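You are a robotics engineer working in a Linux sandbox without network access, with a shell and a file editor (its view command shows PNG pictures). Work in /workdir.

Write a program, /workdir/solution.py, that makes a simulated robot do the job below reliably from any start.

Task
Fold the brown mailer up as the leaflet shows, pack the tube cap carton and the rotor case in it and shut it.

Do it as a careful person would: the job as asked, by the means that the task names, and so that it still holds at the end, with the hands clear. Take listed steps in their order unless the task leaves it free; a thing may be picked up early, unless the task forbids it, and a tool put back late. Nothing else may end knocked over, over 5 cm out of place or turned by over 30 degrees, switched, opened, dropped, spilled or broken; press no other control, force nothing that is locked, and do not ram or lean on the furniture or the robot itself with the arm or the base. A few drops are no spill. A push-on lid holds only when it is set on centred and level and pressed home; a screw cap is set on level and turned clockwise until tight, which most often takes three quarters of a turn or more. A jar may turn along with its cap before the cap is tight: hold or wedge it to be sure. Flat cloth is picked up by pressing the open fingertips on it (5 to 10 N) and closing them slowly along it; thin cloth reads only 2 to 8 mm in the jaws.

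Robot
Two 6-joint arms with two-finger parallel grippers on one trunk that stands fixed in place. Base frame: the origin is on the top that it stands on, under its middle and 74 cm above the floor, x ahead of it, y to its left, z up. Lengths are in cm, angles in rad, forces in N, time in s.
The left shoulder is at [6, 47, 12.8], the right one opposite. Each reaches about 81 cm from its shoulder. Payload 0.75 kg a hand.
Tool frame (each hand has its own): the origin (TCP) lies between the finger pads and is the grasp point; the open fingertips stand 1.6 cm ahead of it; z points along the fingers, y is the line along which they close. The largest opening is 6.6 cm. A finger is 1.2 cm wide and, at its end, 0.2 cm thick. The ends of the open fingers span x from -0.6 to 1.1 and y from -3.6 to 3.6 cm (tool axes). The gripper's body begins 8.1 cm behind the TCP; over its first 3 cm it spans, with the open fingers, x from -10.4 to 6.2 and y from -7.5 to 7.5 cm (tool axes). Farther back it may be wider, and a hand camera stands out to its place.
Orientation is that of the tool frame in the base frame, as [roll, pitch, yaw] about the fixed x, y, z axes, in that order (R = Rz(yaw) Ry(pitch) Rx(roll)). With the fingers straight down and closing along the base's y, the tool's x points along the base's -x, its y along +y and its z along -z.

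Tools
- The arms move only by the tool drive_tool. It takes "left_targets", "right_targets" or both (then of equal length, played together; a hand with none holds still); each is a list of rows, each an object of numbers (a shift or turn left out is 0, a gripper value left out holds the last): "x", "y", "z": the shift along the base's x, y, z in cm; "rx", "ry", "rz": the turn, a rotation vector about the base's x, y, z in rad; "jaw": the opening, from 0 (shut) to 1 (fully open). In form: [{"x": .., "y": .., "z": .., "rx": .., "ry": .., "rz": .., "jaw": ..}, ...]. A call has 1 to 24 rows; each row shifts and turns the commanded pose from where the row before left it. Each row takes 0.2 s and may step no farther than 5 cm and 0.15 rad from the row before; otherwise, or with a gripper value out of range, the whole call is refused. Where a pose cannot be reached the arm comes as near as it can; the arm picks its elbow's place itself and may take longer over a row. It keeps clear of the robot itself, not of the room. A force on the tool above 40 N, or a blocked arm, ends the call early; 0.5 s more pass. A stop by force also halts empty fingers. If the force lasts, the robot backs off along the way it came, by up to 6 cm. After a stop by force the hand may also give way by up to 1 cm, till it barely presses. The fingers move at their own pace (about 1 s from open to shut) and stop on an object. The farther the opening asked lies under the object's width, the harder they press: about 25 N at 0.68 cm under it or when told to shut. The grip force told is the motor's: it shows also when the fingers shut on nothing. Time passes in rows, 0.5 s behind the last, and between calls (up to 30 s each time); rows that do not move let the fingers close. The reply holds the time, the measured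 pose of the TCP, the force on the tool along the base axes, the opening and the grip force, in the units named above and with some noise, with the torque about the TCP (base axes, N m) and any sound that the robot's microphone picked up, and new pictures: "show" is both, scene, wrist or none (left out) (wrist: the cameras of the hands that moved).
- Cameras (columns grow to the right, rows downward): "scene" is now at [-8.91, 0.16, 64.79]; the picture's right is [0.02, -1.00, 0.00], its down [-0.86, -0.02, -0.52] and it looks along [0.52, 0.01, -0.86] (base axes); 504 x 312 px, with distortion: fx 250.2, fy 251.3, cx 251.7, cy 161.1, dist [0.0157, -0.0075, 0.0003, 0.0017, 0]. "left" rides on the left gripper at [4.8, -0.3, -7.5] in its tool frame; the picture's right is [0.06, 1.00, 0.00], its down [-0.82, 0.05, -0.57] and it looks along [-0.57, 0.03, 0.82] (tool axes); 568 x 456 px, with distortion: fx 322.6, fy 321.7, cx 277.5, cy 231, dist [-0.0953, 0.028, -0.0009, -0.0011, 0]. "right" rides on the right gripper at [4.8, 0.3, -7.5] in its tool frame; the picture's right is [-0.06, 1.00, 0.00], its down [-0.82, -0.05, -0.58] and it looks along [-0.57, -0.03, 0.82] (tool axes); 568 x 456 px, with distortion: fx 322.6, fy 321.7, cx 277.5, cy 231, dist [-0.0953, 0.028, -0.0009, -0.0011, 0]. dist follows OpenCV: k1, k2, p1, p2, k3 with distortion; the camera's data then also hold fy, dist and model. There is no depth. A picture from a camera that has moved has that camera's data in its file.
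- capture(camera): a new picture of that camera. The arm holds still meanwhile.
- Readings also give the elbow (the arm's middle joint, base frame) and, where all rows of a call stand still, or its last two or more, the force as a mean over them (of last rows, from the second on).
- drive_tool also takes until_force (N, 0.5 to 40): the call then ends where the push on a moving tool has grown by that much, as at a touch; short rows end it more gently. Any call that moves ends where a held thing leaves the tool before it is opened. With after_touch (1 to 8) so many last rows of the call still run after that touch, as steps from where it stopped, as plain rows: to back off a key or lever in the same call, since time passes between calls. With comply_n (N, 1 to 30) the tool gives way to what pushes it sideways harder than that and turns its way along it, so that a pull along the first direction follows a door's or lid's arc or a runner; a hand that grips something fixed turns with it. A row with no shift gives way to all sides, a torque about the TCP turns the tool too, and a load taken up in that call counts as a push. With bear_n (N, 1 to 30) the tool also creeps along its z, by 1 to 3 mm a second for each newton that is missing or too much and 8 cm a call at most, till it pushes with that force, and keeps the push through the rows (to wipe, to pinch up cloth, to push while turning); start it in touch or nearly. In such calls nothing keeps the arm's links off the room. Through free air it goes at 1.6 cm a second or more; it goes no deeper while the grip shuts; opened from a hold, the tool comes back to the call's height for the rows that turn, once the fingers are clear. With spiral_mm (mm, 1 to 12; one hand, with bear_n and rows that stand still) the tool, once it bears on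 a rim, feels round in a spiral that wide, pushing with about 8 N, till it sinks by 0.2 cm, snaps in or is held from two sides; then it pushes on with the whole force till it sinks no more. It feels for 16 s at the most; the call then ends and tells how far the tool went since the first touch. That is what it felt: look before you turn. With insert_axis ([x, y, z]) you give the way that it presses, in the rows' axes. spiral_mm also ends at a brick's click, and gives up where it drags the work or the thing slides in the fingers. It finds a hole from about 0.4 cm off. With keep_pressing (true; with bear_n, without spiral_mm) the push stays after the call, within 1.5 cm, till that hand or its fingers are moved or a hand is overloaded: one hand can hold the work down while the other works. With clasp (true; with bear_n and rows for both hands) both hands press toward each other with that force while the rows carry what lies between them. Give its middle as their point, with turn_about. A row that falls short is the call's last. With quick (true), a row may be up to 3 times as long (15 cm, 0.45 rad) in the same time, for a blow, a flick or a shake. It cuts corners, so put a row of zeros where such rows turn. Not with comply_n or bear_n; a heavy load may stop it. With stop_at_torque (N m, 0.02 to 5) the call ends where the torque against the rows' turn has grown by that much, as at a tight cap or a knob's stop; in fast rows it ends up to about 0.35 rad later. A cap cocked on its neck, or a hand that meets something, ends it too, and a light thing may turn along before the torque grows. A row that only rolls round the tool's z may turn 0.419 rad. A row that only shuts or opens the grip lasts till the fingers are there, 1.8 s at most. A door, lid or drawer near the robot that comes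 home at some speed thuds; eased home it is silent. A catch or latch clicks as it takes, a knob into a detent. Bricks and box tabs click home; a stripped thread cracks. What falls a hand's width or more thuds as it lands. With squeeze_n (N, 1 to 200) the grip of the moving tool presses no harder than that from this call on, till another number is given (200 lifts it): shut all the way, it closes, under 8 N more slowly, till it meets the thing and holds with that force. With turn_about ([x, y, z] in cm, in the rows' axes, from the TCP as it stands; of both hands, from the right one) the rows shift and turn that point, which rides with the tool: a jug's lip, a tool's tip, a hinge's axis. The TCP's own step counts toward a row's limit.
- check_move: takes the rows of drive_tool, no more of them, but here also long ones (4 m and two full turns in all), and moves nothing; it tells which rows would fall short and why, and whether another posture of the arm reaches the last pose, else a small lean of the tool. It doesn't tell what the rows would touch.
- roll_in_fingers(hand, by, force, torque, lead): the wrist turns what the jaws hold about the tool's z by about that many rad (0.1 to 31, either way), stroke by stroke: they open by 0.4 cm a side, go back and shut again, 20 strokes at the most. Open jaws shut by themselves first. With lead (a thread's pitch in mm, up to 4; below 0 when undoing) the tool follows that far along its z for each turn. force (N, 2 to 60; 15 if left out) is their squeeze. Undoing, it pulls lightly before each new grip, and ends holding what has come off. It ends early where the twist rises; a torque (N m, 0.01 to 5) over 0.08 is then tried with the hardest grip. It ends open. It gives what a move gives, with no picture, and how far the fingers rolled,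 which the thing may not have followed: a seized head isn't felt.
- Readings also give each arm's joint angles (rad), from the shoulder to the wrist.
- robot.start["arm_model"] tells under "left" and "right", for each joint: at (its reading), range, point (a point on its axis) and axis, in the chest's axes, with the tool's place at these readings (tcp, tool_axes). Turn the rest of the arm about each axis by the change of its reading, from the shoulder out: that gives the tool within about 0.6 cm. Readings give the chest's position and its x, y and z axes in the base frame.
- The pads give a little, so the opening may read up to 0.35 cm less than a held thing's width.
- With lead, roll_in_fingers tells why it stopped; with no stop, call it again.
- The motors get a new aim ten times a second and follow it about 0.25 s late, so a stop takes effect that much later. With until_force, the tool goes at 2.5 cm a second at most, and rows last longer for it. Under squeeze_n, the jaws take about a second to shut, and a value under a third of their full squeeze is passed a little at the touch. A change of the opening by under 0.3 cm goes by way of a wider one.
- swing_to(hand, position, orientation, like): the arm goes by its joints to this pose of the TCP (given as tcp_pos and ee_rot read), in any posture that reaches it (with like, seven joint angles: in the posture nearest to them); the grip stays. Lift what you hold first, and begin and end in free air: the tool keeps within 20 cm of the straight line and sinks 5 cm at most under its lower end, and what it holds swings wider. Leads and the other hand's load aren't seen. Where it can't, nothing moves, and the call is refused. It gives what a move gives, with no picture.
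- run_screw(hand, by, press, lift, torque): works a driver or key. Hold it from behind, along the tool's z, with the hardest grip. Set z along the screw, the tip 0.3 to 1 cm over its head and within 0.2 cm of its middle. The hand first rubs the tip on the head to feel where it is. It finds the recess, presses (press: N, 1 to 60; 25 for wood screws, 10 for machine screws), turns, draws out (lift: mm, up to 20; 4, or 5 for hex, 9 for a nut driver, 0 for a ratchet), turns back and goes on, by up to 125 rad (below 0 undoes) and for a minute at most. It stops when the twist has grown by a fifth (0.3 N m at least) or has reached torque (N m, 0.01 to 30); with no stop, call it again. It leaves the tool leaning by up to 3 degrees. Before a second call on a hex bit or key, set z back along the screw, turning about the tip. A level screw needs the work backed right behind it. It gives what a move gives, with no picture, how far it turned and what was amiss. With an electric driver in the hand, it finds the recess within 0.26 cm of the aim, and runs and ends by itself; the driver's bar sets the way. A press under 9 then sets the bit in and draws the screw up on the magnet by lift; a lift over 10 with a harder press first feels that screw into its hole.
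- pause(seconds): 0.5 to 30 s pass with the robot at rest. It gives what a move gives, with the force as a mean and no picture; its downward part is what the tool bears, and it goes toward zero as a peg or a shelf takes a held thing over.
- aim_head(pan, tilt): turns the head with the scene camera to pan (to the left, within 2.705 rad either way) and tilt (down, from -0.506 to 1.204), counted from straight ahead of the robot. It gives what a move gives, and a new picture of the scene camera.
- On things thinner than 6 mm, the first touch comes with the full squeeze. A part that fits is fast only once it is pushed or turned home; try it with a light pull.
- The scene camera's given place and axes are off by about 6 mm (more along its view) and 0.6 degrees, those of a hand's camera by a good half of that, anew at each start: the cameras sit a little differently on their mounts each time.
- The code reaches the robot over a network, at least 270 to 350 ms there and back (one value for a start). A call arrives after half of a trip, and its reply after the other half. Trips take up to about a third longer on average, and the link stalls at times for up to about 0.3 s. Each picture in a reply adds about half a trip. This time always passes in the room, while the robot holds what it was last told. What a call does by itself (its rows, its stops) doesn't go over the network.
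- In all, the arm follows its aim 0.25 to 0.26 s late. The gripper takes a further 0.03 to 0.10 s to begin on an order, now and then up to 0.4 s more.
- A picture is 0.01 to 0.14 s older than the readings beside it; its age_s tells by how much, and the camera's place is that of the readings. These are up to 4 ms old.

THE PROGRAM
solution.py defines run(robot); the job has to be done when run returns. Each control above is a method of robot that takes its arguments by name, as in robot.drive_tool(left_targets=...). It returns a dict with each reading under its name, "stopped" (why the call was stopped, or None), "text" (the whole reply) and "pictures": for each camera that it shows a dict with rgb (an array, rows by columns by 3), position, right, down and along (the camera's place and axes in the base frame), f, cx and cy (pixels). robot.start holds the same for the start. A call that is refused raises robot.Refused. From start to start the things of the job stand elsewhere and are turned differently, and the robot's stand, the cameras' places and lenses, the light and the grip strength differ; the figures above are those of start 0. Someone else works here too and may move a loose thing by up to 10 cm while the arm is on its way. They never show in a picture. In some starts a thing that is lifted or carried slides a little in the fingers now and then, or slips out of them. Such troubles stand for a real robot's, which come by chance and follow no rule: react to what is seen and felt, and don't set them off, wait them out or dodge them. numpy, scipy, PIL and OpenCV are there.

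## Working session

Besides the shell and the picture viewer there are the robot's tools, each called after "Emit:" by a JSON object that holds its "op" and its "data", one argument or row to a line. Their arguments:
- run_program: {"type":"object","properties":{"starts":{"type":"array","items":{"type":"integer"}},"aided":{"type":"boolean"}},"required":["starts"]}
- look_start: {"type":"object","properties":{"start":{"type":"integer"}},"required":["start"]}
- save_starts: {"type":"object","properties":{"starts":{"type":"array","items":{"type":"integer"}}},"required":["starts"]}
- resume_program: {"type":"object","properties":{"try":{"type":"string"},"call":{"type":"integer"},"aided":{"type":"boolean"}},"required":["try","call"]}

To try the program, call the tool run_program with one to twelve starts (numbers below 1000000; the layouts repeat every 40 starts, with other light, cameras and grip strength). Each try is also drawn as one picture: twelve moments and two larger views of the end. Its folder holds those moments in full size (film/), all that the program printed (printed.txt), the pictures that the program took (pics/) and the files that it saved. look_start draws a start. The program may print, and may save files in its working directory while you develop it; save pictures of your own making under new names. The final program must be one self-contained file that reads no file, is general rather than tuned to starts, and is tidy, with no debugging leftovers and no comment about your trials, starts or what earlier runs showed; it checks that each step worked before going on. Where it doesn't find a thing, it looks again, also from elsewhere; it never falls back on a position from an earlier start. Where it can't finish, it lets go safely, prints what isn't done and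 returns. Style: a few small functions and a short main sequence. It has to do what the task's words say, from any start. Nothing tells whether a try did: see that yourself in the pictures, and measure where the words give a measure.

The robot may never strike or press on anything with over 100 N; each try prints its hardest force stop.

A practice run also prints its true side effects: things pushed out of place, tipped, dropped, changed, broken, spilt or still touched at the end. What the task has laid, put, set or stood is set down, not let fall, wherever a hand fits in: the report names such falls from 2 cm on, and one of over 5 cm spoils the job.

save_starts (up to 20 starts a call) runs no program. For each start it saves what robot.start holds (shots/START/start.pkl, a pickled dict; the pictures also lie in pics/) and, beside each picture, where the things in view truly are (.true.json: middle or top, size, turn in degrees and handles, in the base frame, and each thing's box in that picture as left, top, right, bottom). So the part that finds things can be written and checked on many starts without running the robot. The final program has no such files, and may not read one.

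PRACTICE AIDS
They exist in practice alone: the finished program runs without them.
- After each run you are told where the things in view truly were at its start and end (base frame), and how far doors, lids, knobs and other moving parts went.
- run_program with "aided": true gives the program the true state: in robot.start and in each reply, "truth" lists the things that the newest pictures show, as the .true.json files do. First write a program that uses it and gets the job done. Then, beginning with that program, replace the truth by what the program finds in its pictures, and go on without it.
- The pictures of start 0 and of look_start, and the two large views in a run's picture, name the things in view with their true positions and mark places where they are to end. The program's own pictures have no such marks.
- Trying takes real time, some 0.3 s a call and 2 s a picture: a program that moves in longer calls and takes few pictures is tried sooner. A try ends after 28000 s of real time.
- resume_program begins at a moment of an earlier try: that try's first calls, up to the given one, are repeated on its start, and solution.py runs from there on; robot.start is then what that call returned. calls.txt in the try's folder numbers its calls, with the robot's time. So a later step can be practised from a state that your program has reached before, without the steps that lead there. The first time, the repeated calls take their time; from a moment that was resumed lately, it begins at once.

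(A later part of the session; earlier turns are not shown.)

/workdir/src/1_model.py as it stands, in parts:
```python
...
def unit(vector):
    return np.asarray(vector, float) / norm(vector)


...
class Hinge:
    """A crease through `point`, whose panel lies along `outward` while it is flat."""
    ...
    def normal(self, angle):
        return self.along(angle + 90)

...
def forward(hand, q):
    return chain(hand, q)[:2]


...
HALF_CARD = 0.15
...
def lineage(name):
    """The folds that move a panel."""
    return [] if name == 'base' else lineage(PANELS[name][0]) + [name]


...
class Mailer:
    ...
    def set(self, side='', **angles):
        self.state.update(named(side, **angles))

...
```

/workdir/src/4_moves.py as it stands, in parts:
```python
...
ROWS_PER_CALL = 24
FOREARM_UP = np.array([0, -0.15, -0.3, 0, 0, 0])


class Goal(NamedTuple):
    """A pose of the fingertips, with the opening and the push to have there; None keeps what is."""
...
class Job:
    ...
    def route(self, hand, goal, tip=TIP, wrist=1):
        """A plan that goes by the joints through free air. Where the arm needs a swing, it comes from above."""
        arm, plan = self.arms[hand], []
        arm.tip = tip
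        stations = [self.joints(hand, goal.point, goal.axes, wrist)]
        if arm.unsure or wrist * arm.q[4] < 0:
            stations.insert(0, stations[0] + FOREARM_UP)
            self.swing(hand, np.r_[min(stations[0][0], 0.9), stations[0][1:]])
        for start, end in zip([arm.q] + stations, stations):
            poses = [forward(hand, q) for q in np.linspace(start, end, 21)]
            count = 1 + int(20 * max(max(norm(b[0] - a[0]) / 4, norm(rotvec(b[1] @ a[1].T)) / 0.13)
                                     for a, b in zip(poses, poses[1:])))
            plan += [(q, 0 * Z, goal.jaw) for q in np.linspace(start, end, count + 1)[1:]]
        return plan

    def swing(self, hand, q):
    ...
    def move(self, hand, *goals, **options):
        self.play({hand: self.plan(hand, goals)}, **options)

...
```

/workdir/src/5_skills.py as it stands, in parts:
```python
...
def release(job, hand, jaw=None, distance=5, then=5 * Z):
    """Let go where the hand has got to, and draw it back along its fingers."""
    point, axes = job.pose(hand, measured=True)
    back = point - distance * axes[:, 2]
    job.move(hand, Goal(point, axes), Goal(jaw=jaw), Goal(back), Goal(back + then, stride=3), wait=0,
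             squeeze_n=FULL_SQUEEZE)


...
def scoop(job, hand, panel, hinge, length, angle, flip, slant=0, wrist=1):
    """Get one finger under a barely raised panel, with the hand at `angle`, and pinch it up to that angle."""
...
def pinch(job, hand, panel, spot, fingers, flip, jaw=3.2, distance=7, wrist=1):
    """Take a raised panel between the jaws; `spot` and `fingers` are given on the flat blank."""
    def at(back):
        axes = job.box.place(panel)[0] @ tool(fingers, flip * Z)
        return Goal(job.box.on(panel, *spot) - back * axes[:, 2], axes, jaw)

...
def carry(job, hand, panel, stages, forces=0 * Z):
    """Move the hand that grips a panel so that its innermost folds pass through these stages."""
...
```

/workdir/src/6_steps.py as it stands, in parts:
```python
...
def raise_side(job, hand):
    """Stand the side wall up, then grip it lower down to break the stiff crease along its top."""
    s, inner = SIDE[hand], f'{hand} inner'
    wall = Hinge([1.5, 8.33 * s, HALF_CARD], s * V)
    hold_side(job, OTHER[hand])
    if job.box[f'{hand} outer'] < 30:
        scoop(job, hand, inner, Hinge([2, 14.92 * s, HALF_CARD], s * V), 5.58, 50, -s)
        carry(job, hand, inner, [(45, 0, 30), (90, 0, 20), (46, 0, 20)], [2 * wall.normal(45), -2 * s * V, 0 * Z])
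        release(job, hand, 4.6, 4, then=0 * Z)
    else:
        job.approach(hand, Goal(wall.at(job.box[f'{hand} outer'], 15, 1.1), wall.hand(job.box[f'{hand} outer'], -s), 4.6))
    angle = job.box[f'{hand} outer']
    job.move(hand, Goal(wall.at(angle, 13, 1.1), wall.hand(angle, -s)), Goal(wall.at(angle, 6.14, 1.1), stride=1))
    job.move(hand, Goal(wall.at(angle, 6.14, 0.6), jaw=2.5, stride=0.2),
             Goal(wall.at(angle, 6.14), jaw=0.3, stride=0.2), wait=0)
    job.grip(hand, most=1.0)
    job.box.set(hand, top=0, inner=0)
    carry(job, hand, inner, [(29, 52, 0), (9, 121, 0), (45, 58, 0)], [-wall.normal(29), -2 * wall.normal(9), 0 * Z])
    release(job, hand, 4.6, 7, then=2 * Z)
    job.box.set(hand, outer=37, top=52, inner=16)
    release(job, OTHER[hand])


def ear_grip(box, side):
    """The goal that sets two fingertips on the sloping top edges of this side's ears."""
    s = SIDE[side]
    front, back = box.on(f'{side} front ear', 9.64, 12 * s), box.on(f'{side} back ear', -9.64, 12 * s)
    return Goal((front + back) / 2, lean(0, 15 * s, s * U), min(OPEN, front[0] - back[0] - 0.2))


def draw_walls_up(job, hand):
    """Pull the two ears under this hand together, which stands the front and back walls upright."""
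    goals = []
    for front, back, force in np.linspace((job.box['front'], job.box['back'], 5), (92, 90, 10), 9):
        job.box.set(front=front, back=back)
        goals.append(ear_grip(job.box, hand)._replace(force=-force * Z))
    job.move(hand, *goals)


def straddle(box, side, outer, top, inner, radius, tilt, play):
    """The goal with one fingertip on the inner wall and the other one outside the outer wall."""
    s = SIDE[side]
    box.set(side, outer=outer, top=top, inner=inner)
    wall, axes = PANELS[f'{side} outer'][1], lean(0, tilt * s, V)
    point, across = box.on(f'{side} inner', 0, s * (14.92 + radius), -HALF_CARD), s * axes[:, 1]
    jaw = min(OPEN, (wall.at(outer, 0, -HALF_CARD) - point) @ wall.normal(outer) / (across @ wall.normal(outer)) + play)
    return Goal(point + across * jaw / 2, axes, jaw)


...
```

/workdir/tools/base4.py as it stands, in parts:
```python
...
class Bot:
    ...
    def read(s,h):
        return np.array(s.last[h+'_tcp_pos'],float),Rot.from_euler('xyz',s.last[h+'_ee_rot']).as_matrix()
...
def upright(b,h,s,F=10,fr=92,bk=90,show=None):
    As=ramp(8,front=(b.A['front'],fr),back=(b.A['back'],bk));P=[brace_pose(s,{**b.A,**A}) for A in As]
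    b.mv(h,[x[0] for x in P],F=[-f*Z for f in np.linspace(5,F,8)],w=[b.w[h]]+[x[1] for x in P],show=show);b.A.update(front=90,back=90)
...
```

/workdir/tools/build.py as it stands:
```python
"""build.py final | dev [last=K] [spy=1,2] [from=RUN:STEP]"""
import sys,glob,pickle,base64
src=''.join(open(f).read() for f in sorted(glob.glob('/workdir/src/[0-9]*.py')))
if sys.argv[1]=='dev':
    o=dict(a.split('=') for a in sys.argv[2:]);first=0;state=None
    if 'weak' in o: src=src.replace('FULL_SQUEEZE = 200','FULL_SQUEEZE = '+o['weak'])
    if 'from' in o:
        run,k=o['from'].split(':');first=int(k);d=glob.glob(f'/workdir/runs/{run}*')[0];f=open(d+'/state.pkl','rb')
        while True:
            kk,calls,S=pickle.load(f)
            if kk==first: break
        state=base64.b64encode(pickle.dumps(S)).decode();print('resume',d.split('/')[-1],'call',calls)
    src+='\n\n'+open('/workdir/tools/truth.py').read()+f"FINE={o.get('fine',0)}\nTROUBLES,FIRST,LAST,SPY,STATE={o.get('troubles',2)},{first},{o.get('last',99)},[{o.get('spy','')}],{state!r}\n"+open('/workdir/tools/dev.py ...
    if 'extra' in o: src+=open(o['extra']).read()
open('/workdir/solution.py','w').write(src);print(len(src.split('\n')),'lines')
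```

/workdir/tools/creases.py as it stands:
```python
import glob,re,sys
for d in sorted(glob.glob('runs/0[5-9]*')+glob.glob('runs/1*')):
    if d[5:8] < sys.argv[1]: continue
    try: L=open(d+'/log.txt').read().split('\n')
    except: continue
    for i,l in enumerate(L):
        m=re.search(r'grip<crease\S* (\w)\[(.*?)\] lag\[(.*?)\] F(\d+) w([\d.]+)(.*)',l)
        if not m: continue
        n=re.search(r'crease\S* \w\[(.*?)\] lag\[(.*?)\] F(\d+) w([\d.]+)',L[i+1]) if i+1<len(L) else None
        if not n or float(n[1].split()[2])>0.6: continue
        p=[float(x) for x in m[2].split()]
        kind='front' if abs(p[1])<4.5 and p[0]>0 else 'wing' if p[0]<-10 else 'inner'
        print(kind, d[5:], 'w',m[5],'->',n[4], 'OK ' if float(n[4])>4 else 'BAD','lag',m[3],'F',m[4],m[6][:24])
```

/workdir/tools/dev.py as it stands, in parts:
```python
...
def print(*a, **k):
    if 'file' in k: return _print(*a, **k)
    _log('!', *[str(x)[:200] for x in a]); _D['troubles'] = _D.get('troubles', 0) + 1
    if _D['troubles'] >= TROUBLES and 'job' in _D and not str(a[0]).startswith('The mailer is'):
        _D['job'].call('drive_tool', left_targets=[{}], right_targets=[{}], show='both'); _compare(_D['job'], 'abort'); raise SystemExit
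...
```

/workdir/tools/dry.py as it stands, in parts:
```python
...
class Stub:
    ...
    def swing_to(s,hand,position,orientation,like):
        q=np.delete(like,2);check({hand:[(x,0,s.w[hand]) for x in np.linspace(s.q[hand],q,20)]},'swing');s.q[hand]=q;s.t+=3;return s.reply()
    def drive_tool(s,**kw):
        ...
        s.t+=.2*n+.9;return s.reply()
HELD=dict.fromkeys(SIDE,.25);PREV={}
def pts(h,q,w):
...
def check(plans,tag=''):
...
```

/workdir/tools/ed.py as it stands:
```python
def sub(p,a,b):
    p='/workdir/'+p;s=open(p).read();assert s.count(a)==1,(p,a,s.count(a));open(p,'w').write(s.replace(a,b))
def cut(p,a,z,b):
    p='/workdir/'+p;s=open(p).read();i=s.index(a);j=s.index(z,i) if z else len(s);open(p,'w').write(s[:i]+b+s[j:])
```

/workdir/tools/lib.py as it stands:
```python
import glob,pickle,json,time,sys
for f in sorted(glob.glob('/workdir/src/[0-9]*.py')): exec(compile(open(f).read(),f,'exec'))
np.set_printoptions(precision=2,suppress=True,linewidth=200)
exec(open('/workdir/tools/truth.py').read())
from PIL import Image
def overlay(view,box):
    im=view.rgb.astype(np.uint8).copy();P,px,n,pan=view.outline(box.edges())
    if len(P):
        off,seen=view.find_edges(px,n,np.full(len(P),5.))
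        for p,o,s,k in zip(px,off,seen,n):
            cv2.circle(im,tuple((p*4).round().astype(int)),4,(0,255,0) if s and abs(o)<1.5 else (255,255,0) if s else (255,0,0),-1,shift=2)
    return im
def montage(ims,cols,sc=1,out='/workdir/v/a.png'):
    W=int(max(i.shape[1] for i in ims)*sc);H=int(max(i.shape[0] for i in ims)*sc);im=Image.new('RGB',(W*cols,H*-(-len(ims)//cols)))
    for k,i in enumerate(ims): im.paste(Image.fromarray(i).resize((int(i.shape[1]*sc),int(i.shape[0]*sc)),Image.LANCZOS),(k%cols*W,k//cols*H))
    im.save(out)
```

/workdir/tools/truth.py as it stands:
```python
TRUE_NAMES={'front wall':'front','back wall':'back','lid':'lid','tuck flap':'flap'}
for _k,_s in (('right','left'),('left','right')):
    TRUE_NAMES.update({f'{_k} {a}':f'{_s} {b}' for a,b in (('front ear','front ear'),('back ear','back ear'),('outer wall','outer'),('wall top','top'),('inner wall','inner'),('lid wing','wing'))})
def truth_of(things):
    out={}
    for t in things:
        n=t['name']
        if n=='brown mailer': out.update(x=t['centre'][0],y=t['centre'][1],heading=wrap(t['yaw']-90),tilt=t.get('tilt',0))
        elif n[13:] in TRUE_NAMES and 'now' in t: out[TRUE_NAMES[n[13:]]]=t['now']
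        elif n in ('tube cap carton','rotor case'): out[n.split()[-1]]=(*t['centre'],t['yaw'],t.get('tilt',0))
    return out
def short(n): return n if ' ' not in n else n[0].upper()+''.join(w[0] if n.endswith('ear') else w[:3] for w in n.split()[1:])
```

```bash
cd /workdir; cat > /tmp/e.py <<'E'
exec(open('/workdir/tools/ed.py').read())
p='src/6_steps.py'
cut(p,"    if job.box[f'{hand} outer'] < 30:\n        scoop","    angle = job.box[f'{hand} outer']\n    job.move(hand, Goal(wall.at(angle, 13","""    if sum(job.box[fold] for fold in lineage(inner)) < 35:
        scoop(job, hand, inner, Hinge([2, 14.92 * s, HALF_CARD], s * V), 5.58, 50, -s)
    else:
        pinch(job, hand, inner, (2, 18.2 * s), -s * V, -s, jaw=4)
    carry(job, hand, inner, [(45, 0, 30), (90, 0, 20), (46, 0, 20)], [2 * wall.normal(45), -2 * s * V, 0 * Z])
    release(job, hand, 4.6, 4, then=0 * Z)
""")
cut(p,"    goals = []\n    for front, back, force","def straddle","""    box, goals = job.box, []
    start = box['front'], box['back'], box[f'{hand} front ear'], box[f'{hand} back ear'], 5
    for front, back, front_ear, back_ear, force in np.linspace(start, (92, 90, 96, 96, 10), 9):
        box.set(front=front, back=back)
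        box.set(hand, front_ear=front_ear, back_ear=back_ear)
        goals.append(ear_grip(box, hand)._replace(force=-force * Z))
    job.move(hand, *goals)
    box.set(hand, front_ear=80, back_ear=80)


""")
sub(p,"which stands the front and back walls upright.","which stands the front and back walls upright.")
sub('src/4_moves.py',"self.swing(hand, np.r_[min(stations[0][0], 0.9), stations[0][1:]])","self.swing(hand, np.r_[ARM_ALOFT, stations[0][3:]])")
sub('src/4_moves.py',"FOREARM_UP = np.array([0, -0.15, -0.3, 0, 0, 0])\n","ARM_ALOFT, FOREARM_UP = np.array([0.6, -0.41, 1.75]), np.array([0, -0.15, -0.3, 0, 0, 0])\n")
sub('tools/dry.py',"q=np.delete(like,2);check(","q=np.delete(like,2);P=np.array([forward(hand,x)[0] for x in np.linspace(s.q[hand],q,20)]);sink=min(P[0,2],P[-1,2])-P[:,2].min();off=norm(np.cross(P-P[0],unit(P[-1]-P[0]+1e-9)),axis=1).max();SWINGS.append((hand,s.q[hand],q,sink,off));print('SWING sinks',sink,'off',off) if sink>3 or off>16 else None;check(")
sub('tools/dry.py',"HELD=dict.fromkeys","SWINGS=[];HELD=dict.fromkeys")
E
python3 /tmp/e.py
python3 tools/creases.py 071 | cut -c1-200; for s in 51 56 63; do echo "## $s"; awk '/^== 2/{p=1} /^== 3/{p=0} p' runs/071_start$s/log.txt | grep  "crease\|follow" | grep -v approach | sed -E 's/crease<crease_front_wall|grip<crease/c/; s/ rot\[[^]]*\]//; s/the force on.*//; s/ at .*err//' | cut -c1-110 | head -19; done
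```

```text
inner 071_start43 w 5.52 -> 5.42 OK  lag -0.1 0.3 0.  F 10  rot[0.4 0.3 -0.3] 
inner 071_start43 w 5.64 -> 5.47 OK  lag -0.3 -0.2 0.1 F 11  rot[-0.4 0.2 0. ] 
front 071_start43 w 5.74 -> 5.59 OK  lag -0.4 -0. -0.1 F 29  rot[-0.4 -0.3 1.7] 
wing 071_start43 w 4.99 -> 4.80 OK  lag -0.1 0.1 -0.  F 20  rot[0.2 0.2 -0. ] 
inner 071_start48 w 5.66 -> 5.47 OK  lag -0.2 0.2 0.1 F 13  rot[0.4 0.2 0. ] 
inner 071_start48 w 5.54 -> 5.43 OK  lag -0.2 -0.3 -0.  F 10  rot[-0.5 0.3 0.1] 
front 071_start48 w 5.68 -> 5.61 OK  lag -0. 0. -0.1 F 25  rot[-0.5 -0.2 0.8] 
wing 071_start48 w 5.01 -> 4.83 OK  lag -0.1 0.1 0.1 F 11  rot[0.1 0.1 0. ] 
inner 071_start50 w 5.59 -> 5.43 OK  lag -0.2 -0. 0.  F 16  rot[0.2 0.4 -0.1] 
inner 071_start50 w 5.64 -> 5.45 OK  lag -0.1 -0.1 0.  F 12  rot[-0.2 0.2 0.2] 
front 071_start50 w 5.85 -> 5.55 OK  lag -0.3 0.1 0.  F 30  rot[-0.2 -0.2 1.4] 
wing 071_start50 w 4.81 -> 4.71 OK  lag -0. 0. 0. F 20  rot[0. 0.3 0.1] 
inner 071_start51 w 5.56 -> 5.42 OK  lag -0.2 0.1 0.  F 11  rot[0.3 0.2 -0.1] 
inner 071_start51 w 5.74 -> 5.49 OK  lag -0.1 -0. -0.1 F 21  rot[0.1 0.2 -0. ] 
front 071_start51 w 5.77 -> 5.60 OK  lag -0.4 -0.1 -0.2 F 26  rot[-0.6 -0.4 1.6] 
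wing 071_start51 w 4.93 -> 4.76 OK  lag -0.1 0.1 0.  F 20  rot[0. 0.3 -0. ] 
inner 071_start52 w 5.61 -> 5.41 OK  lag -0.4 0.3 -0.  F 10  rot[0.5 0.3 -0.2] 
inner 071_start52 w 5.58 -> 5.41 OK  lag -0.1 -0.2 0.1 F 13  rot[-0.3 0.2 0.3] 
front 071_start52 w 5.75 -> 5.61 OK  lag -0.5 -0.1 0.  F 26  rot[-0.5 -0.3 1.7] 
wing 071_start52 w 4.90 -> 4.73 OK  lag -0.1 0.2 -0.1 F 19  rot[0.1 0.3 0.1] 
inner 071_start53 w 5.64 -> 5.46 OK  lag -0.2 0.1 0.  F 11  rot[0.3 0.2 -0.4] 
inner 071_start53 w 5.59 -> 5.43 OK  lag -0.2 -0.2 0.  F 11  rot[-0.3 0.1 0.2] 
front 071_start53 w 5.67 -> 5.62 OK  lag -0.3 -0.2 0.1 F 31  rot[-0.3 -0.2 1.7] 
wing 071_start53 w 4.91 -> 4.76 OK  lag -0. 0.2 0.  F 19  rot[0. 0.1 0.1] 
inner 071_start54 w 5.63 -> 5.42 OK  lag -0.3 0.2 -0.  F 11  rot[0.5 0.4 -0.2] 
inner 071_start54 w 5.54 -> 5.42 OK  lag -0.2 0.1 -0.1 F 21  rot[-0.3 0.5 0.4] 
front 071_start54 w 5.63 -> 5.60 OK  lag 0. 0.1 -0.1 F 21  rot[-0.6 -0.6 1. ] 
wing 071_start54 w 4.99 -> 4.80 OK  lag -0.2 0.3 -0.  F 10  rot[0.6 0.1 -0. ] 
inner 071_start56 w 5.55 -> 5.43 OK  lag -0.3 0.3 0.  F 8  rot[0.5 0.2 -0.2] 
inner 071_start56 w 5.67 -> 5.46 OK  lag -0. -0.2 0.  F 11  rot[-0.5 0.3 0.1] 
front 071_start56 w 5.67 -> 0.00 BAD lag -0.3 0. -0.  F 27  rot[-0.5 -0.1 1.2] 
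front 071_start56 w 5.88 -> 0.51 BAD lag -0.4 0. 0.  F 29  rot[-0.2 -0. 0.8] 
front 071_start56 w 5.67 -> 5.61 OK  lag -0.2 0.1 -0.  F 26  rot[-0.4 -0.3 0.9] 
wing 071_start56 w 4.83 -> 4.71 OK  lag -0.1 0.3 0.  F 13  rot[0.3 0. -0.3] 
inner 071_start57 w 5.61 -> 5.45 OK  lag -0.2 -0. -0.1 F 18  rot[0.3 0.5 -0. ] 
inner 071_start57 w 5.55 -> 5.42 OK  lag -0.2 -0.2 0.  F 11  rot[-0.4 0.2 0.1] 
front 071_start57 w 5.78 -> 5.61 OK  lag -0.2 -0.1 -0.  F 27  rot[-0.6 -0.1 0.7] 
wing 071_start57 w 4.85 -> 4.71 OK  lag -0.1 0.2 -0.  F 10  rot[0.5 0.1 -0.1] 
inner 071_start58 w 5.58 -> 5.42 OK  lag -0.2 0.1 0.1 F 12  rot[0.3 0.1 -0. ] 
inner 071_start58 w 5.62 -> 5.44 OK  lag -0.3 0. -0.1 F 18  rot[-0.3 0.4 0. ] 
front 071_start58 w 5.78 -> 5.59 OK  lag -0.2 -0.3 -0.1 F 29  rot[-0.6 -0.3 0.6] 
wing 071_start58 w 4.86 -> 4.71 OK  lag -0.1 0.3 0.1 F 8  rot[0.8 0.2 -0.1] 
inner 071_start59 w 5.50 -> 5.40 OK  lag -0.3 0.1 -0.  F 10  rot[0.1 0. -0.2] 
inner 071_start59 w 5.66 -> 5.47 OK  lag -0.1 -0. 0.1 F 19  rot[0. 0.3 0.1] 
front 071_start59 w 6.05 -> 5.62 OK  lag -0.3 -0.2 -0.  F 28  rot[-0.5 -0.2 0.9] 
wing 071_start59 w 4.87 -> 4.73 OK  lag -0.3 0.1 -0.  F 13  rot[0.1 0.3 -0.3] 
inner 071_start63 w 5.61 -> 5.43 OK  lag -0. 0. 0.1 F 21  rot[0.1 0.2 -0. ] 
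inner 071_start63 w 5.67 -> 5.49 OK  lag -0.1 0.1 0.  F 21  rot[0.1 0.1 0.1] 
front 071_start63 w 5.73 -> 0.00 BAD lag -0.3 0. -0.  F 27  rot[-0.2 -0.5 1.3] 
front 071_start63 w 5.61 -> 5.58 OK  lag -0.2 -0.2 0.  F 30  rot[-0.6 -0.1 0.7] 
wing 071_start63 w 4.80 -> 4.65 OK  lag -0.1 0.2 0.1 F 13  rot[0.2 -0.2 -0.2] 
## 51
== 2 crease_front_wall right from call 49 t=159 clock 05:41:04
52 168s c r[5.2 -3. 0.3] lag[-0.2 -0.3 -0.2] F10 w6.58 
53 170s c r[5.2 -3. 0.3] lag[-0.1 -0.2 -0.1] F6 w6.58 
54 171s c r[5.2 -3. 0.3] lag[-0.1 -0.2 -0.2] F26 w6.61 
55 173s c r[5.2 -3. 0.3] lag[-0.4 -0.2 -0.1] F5 w5.67 stopped in row 1 (right hand): 
! crease_front_wall (right): stopped in row 1 (right hand): 
   #21 follow 0.92 0.92,0.20,0.5
63 192s c r[5.2 -3. 0.3] lag[-0.1 -0.2 -0.2] F12 w6.61 
64 193s c r[5.2 -3. 0.3] lag[-0.2 -0.2 -0.1] F9 w6.61 
65 195s c r[5.2 -3. 0.3] lag[-0.1 -0.2 -0.2] F27 w6.61 
66 196s c r[5.2 -3. 0.3] lag[-0.4 -0.2 -0.1] F3 w5.71 stopped in row 1 (right hand): 
! crease_front_wall (right): stopped in row 1 (right hand): 
   #24 follow 0.92 0.98,0.21,0.7
74 216s c r[5.2 -3. 0.3] lag[-0.1 -0.2 -0.2] F14 w6.61 
75 218s c r[5.2 -3. 0.3] lag[-0.1 -0.2 -0.1] F8 w6.58 
76 219s c r[5.2 -3. 0.3] lag[-0.1 -0.1 -0.2] F24 w6.61 
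77 221s c r[5.2 -3. 0.3] lag[-0.4 -0.1 -0.2] F26 w5.77 
78 225s c r[5.2 -3.1 0.3] lag[-0.2 -0.3 -0. ] F29 w5.60 
79 228s c r[5.2 -3.1 8.3] lag[0.2 -0. -0.2] F6 w6.09 
## 56
== 2 crease_front_wall right from call 40 t=140 clock 05:41:11
43 150s c r[5.2 -3. 0.3] lag[0.1 0. 0.4] F17 w6.51 
44 151s c r[5.2 -3. 0.3] lag[0. 0. -0.] F9 w6.57 
45 153s c r[5.2 -3. 0.3] lag[0.1 0. -0.1] F25 w6.60 
46 159s c r[5.2 -3. 0.3] lag[-0.3 0. -0. ] F27 w5.67 
47 163s c r[5.3 -2.9 0.3] lag[-1.8 -0.2 -2. ] F16 w0.00 
48 167s c r[5.3 -2.9 8.3] lag[0. -0. 0.] F7 w0.60 
   #21 follow 0.90 -0.10,-0.04,-0.1
! crease_front_wall (right) did not take.
52 179s c r[5.2 -3. 0.3] lag[-0.2 0. 0.4] F16 w6.51 
53 181s c r[5.2 -3. 0.3] lag[-0.2 -0. 0. ] F9 w6.60 
54 182s c r[5.2 -3. 0.3] lag[-0.2 0. -0. ] F26 w6.60 
55 188s c r[5.2 -3. 0.3] lag[-0.5 0.1 -0. ] F27 w5.91 
56 191s c r[5.3 -3. 0.8] lag[0. 0. -0.3] F2 w6.60 
57 192s c r[5.3 -3. 0.3] lag[0.1 0.1 -0. ] F29 w6.57 
58 199s c r[5.3 -3. 0.3] lag[-0.4 0.1 0. ] F30 w5.40 
59 201s c r[5.1 -3. 0.8] lag[0. -0.1 -0.1] F10 w6.60 
60 203s c r[5.1 -3. 0.3] lag[-0.1 -0.2 -0. ] F29 w6.60 
61 209s c r[5.1 -3. 0.3] lag[-0.3 -0.2 -0. ] F29 w5.91 
## 63
== 2 crease_front_wall right from call 89 t=272 clock 05:43:36
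92 281s c r[5.2 -3. 0.3] lag[0. 0. 0.4] F21 w6.51 
93 283s c r[5.2 -3. 0.3] lag[-0. -0. 0.] F9 w6.60 
94 284s c r[5.2 -3. 0.3] lag[-0. -0. 0.] F26 w6.60 
95 285s c r[5.2 -3. 0.3] lag[-0.3 -0. 0. ] F7 w5.88 stopped in row 1 (right hand): 
! crease_front_wall (right): stopped in row 1 (right hand): 
   #33 follow 0.90 0.01,-0.30,-0.7
103 304s c r[5.2 -3. 0.3] lag[0. -0. 0.4] F18 w6.48 
104 306s c r[5.2 -3. 0.3] lag[-0. -0.1 0. ] F9 w6.57 
105 308s c r[5.2 -3. 0.3] lag[-0. -0. -0.] F23 w6.60 
106 310s c r[5.2 -3. 0.3] lag[-0.3 0. -0. ] F27 w5.73 
107 314s c r[5.4 -3. 0.3] lag[-1.8 -0.3 -2. ] F11 w0.00 
108 318s c r[5.4 -3. 8.3] lag[0.2 -0. 0. ] F7 w0.60 
   #36 follow 0.90 0.05,-0.28,-0.3
! crease_front_wall (right) did not take.
112 329s c r[5.2 -3. 0.3] lag[-0.1 -0. 0.4] F19 w6.45 
113 330s c r[5.2 -3. 0.3] lag[-0.2 -0. 0.1] F8 w6.57 
114 332s c r[5.2 -3. 0.3] lag[-0.1 -0. -0. ] F26 w6.60 
115 338s c r[5.2 -3. 0.3] lag[-0.4 -0. 0. ] F25 w5.97 
```

```bash
cd /workdir && wc -l src/* && python3 tools/build.py dev && time python3 tools/dry.py 2 0,0,0 -q 2>&1 | tail -30
```

```text
  295 src/1_model.py
  262 src/2_sight.py
   48 src/3_items.py
  177 src/4_moves.py
  152 src/5_skills.py
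  272 src/6_steps.py
  136 src/7_packing.py
   62 src/8_main.py
 1404 total
1505 lines
layout 2
193  carry:131<fold_back_wall:86 l {table: 0.7}
208  carry:131<fold_back_wall:89 l {B:Linn: 0.5}
SWING sinks 0.0 off 16.413051983206707
239  carry:131<fold_ears:102 l {B:lid: 0.5}
307  carry:131<fold_ears:102 r {B:lid: 0.5}
396  carry:131<raise_side:124 l {B:Linn: 0.8}
437  latch:200<roll_side:185 l {hand: 0.3}
437  latch:200<roll_side:185 r {hand: 0.3}
439  release:22<latch:204<roll_side:185 l {hand: 0.3}
441  release:22<roll_side:186 r {hand: 0.9}
479  carry:131<raise_side:124 r {B:front: 0.3, B:back: 0.8, B:lid: 0.7, B:Rwin: 0.9, B:Rinn: 0.8}
SWING sinks 0.0 off 16.472116199661
598  fold_wing:236 l {B:Lwin: 1.0}
618  pinch:114<pinch_front:147<hold_front:151 l {B:Lwin: 0.7}
620  pinch:115<pinch_front:147<hold_front:151 l {B:Lwin: 0.7}
621  carry:131<hold_front:152<fold_wing:228 l {B:Lwin: 0.7}
629  carry:131<fold_wing:231 l {B:Lwin: 0.7}
SWING sinks 0.0 off 16.47211619897193
646  fold_wing:236 r {B:Rwin: 1.0}
653  release:22<fold_wing:239 l {B:Lwin: 0.7}
656  release:22<fold_wing:240 l {B:Lwin: 0.7}
The mailer is folded, packed and shut.
real	0m20.328s
user	0m20.418s
sys	0m0.068s
```

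```bash
cd /workdir && cat src/4_moves.py
```

```text
# ---------------------------------------------------------------- moving

OPEN = 6.6
FULL_SQUEEZE = 200
ROWS_PER_CALL = 24
ARM_ALOFT, FOREARM_UP = np.array([0.6, -0.41, 1.75]), np.array([0, -0.15, -0.3, 0, 0, 0])


class Goal(NamedTuple):
    """A pose of the fingertips, with the opening and the push to have there; None keeps what is."""
    point: np.ndarray = None
    axes: np.ndarray = None
    jaw: float = None
    force: np.ndarray = 0 * Z
    stride: float = 2.


class Arm:
    """What one arm was last told, in its true joint angles."""

    def __init__(self, hand, reply):
        self.hand, self.offsets, self.tip, self.jaw = hand, np.zeros(6), TIP, OPEN
        self.halt(reply)

    def measured(self, reply):
        return read_joints(reply, self.hand) + self.offsets

    def halt(self, reply):
        """Take note of a stop, which leaves the commanded pose only roughly known."""
        self.q, self.way, self.force, self.unsure = self.measured(reply), np.zeros(6), 0 * Z, True
        self.command = forward(self.hand, self.q - self.offsets + lead(self.hand, self.q, self.way))

    def row(self, q, force, jaw):
        """The row that brings the soft joints to q, with this push at the fingertips."""
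        self.way = np.clip(self.way + (q - self.q) / 0.002, -1, 1)
        self.q, self.force, self.jaw = q, force, jaw
        push = force @ jacobian(self.hand, q, self.tip)[:3] / STIFFNESS
        place, rotation = forward(self.hand, q - self.offsets + lead(self.hand, q, self.way) + push)
        shift, twist = place - self.command[0], rotvec(rotation @ self.command[1].T)
        share = 1 / max(1, norm(shift) / 4.95, norm(twist) / 0.149)
        self.command = self.command[0] + share * shift, spin(share * twist) @ self.command[1]
        values = np.r_[share * shift, share * twist, np.clip(jaw / OPEN, 0, 1)]
        return dict(zip(('x', 'y', 'z', 'rx', 'ry', 'rz', 'jaw'), values.tolist()))


class Job:
    """The robot, what is known about the mailer and the items, and moves in the mailer's frame."""

    def __init__(self, robot):
        self.robot, self.reply, self.box = robot, robot.start, Mailer()
        self.sight = Sight(self.box)
        self.arms = {hand: Arm(hand, self.reply) for hand in SIDE}
        self.packed, self.clicks = {}, 0

    def call(self, control, **arguments):
        try:
            self.reply = getattr(self.robot, control)(**arguments)
        except self.robot.Refused as refusal:
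            raise Trouble(f'{control} was refused: {refusal}') from None
        self.clicks += 'click' in self.reply['text']

    def width(self, hand):
        return self.reply[f'{hand}_grip_width']

    def pose(self, hand, measured=False):
        """The fingertips' place and axes as last told, or as measured."""
        arm = self.arms[hand]
        place, rotation = forward(hand, arm.measured(self.reply) if measured else arm.q)
        return self.box.from_base(place + rotation @ arm.tip), self.box.axes.T @ rotation

    def lag(self, hand):
        return self.pose(hand, measured=True)[0] - self.pose(hand)[0]

    def fixed(self, point, axes, jaw=OPEN):
        """The goal for a pose that is given in the base frame."""
        return Goal(self.box.from_base(point), self.box.axes.T @ axes, jaw)

    def joints(self, hand, point, axes, wrist):
        rotation = self.box.axes @ axes
        q = inverse(hand, self.box.to_base(point) - rotation @ self.arms[hand].tip, rotation, wrist)
        if q is None:
            raise Trouble(f'the {hand} hand cannot reach')
        return q

    def plan(self, hand, goals):
        """The joint angles, push and opening for each row of straight moves through these goals."""
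        arm, plan = self.arms[hand], []
        last = Goal(*self.pose(hand), arm.jaw, arm.force @ self.box.axes)
        for goal in goals:
            goal = Goal(*(old if new is None else new for old, new in zip(last, goal)))
            shift, twist, push = goal.point - last.point, rotvec(goal.axes @ last.axes.T), goal.force - last.force
            count = 1 + int(max(norm(shift) / goal.stride, norm(twist) / 0.11, norm(push) / 5))
            for k in np.arange(1, count + 1) / count:
                q = self.joints(hand, last.point + k * shift, spin(k * twist) @ last.axes, np.sign(arm.q[4]))
                plan.append((q, self.box.axes @ (last.force + k * push), last.jaw + k * (goal.jaw - last.jaw)))
            last = goal
        if abs(np.diff([arm.q] + [q for q, _, _ in plan], axis=0)).max() > 0.8:
            raise Trouble(f'the {hand} wrist cannot follow')
        return plan

    def route(self, hand, goal, tip=TIP, wrist=1):
        """A plan that goes by the joints through free air. Where the arm needs a swing, it comes from above."""
        arm, plan = self.arms[hand], []
        arm.tip = tip
        stations = [self.joints(hand, goal.point, goal.axes, wrist)]
        if arm.unsure or wrist * arm.q[4] < 0:
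            stations.insert(0, stations[0] + FOREARM_UP)
            self.swing(hand, np.r_[ARM_ALOFT, stations[0][3:]])
        for start, end in zip([arm.q] + stations, stations):
            poses = [forward(hand, q) for q in np.linspace(start, end, 21)]
            count = 1 + int(20 * max(max(norm(b[0] - a[0]) / 4, norm(rotvec(b[1] @ a[1].T)) / 0.13)
                                     for a, b in zip(poses, poses[1:])))
            plan += [(q, 0 * Z, goal.jaw) for q in np.linspace(start, end, count + 1)[1:]]
        return plan

    def swing(self, hand, q):
        arm = self.arms[hand]
        place, rotation = forward(hand, q - arm.offsets)
        self.call('swing_to', hand=hand, position=place.tolist(), like=np.insert(q, 2, 0).tolist(),
                  orientation=Rotation.from_matrix(rotation).as_euler('xyz').tolist())
        if self.reply['stopped']:
            self.halt()
            raise Trouble(self.reply['stopped'])
        arm.way, arm.q, arm.command, arm.unsure = np.sign(q - arm.q), q, (place, rotation), False

    def halt(self):
        for arm in self.arms.values():
            arm.halt(self.reply)

    def play(self, plans, wait=1, show='none', stops=3, **options):
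        """Run these hands' plans together. Go on after a harmless stop; raise Trouble after any other."""
        count = max(map(len, plans.values())) + wait
        plans = {hand: plan + plan[-1:] * (count - len(plan)) for hand, plan in plans.items()}
        for first in range(0, count, ROWS_PER_CALL):
            end = first + ROWS_PER_CALL
            rows = {f'{hand}_targets': [self.arms[hand].row(*state) for state in plan[first:end]]
                    for hand, plan in plans.items()}
            self.call('drive_tool', **rows, **options, show=show if end >= count else 'none')
            stopped, cut = self.reply['stopped'], re.search(r'row (\d+).*', self.reply['text'])
            if stopped or cut:
                reached = first + (int(cut[1]) - 1 if cut else 0)
                rest = {hand: plans[hand][reached:] if hand in plans else [(arm.q, arm.force, arm.jaw)]
                        for hand, arm in self.arms.items()}
                self.halt()
                if not stops or (stopped and 'left the tool' not in stopped):
                    raise Trouble(stopped or cut[0])
                return self.play(rest, 1, show, stops - 1, **options)

    def move(self, hand, *goals, **options):
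        self.play({hand: self.plan(hand, goals)}, **options)

    def to_post(self, hand, x, y, z, forward_lean, outward_lean, roll):
        """The route to a pose for looking, which is given for the left hand and mirrored for the right."""
        s = SIDE[hand]
        axes = lean(forward_lean, s * outward_lean, s * U) @ turn(Z, s * roll)
        return self.route(hand, self.fixed([x, s * y, z], axes))

    def look_from(self, *pose):
        self.play({hand: self.to_post(hand, *pose) for hand in SIDE}, 2, 'both')
        return self.sight.views(self.reply)

    def survey(self, folds=()):
        """Take the hands out of the way, and measure where the mailer is and how far these folds stand."""
        self.sight.follow(self.look_from(*LOOKOUT), folds)

    def approach(self, hand, goal, tip=TIP, wrist=1, folds=()):
        """Travel to a goal near the mailer and measure the mailer once more from there."""
        self.play({hand: self.route(hand, goal, tip, wrist)}, 2, 'wrist')
        self.sight.glance(self.sight.views(self.reply), folds)

    def grip(self, hand, least=0.1, most=0.7, force=0 * Z, squeeze=FULL_SQUEEZE):
        """Shut the jaws, and make sure by their width that they hold the right thing."""
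        self.move(hand, Goal(jaw=0, force=force), wait=1, squeeze_n=squeeze)
        if not least < self.width(hand) < most:
            raise Trouble(f'the {hand} hand missed its grip')
```

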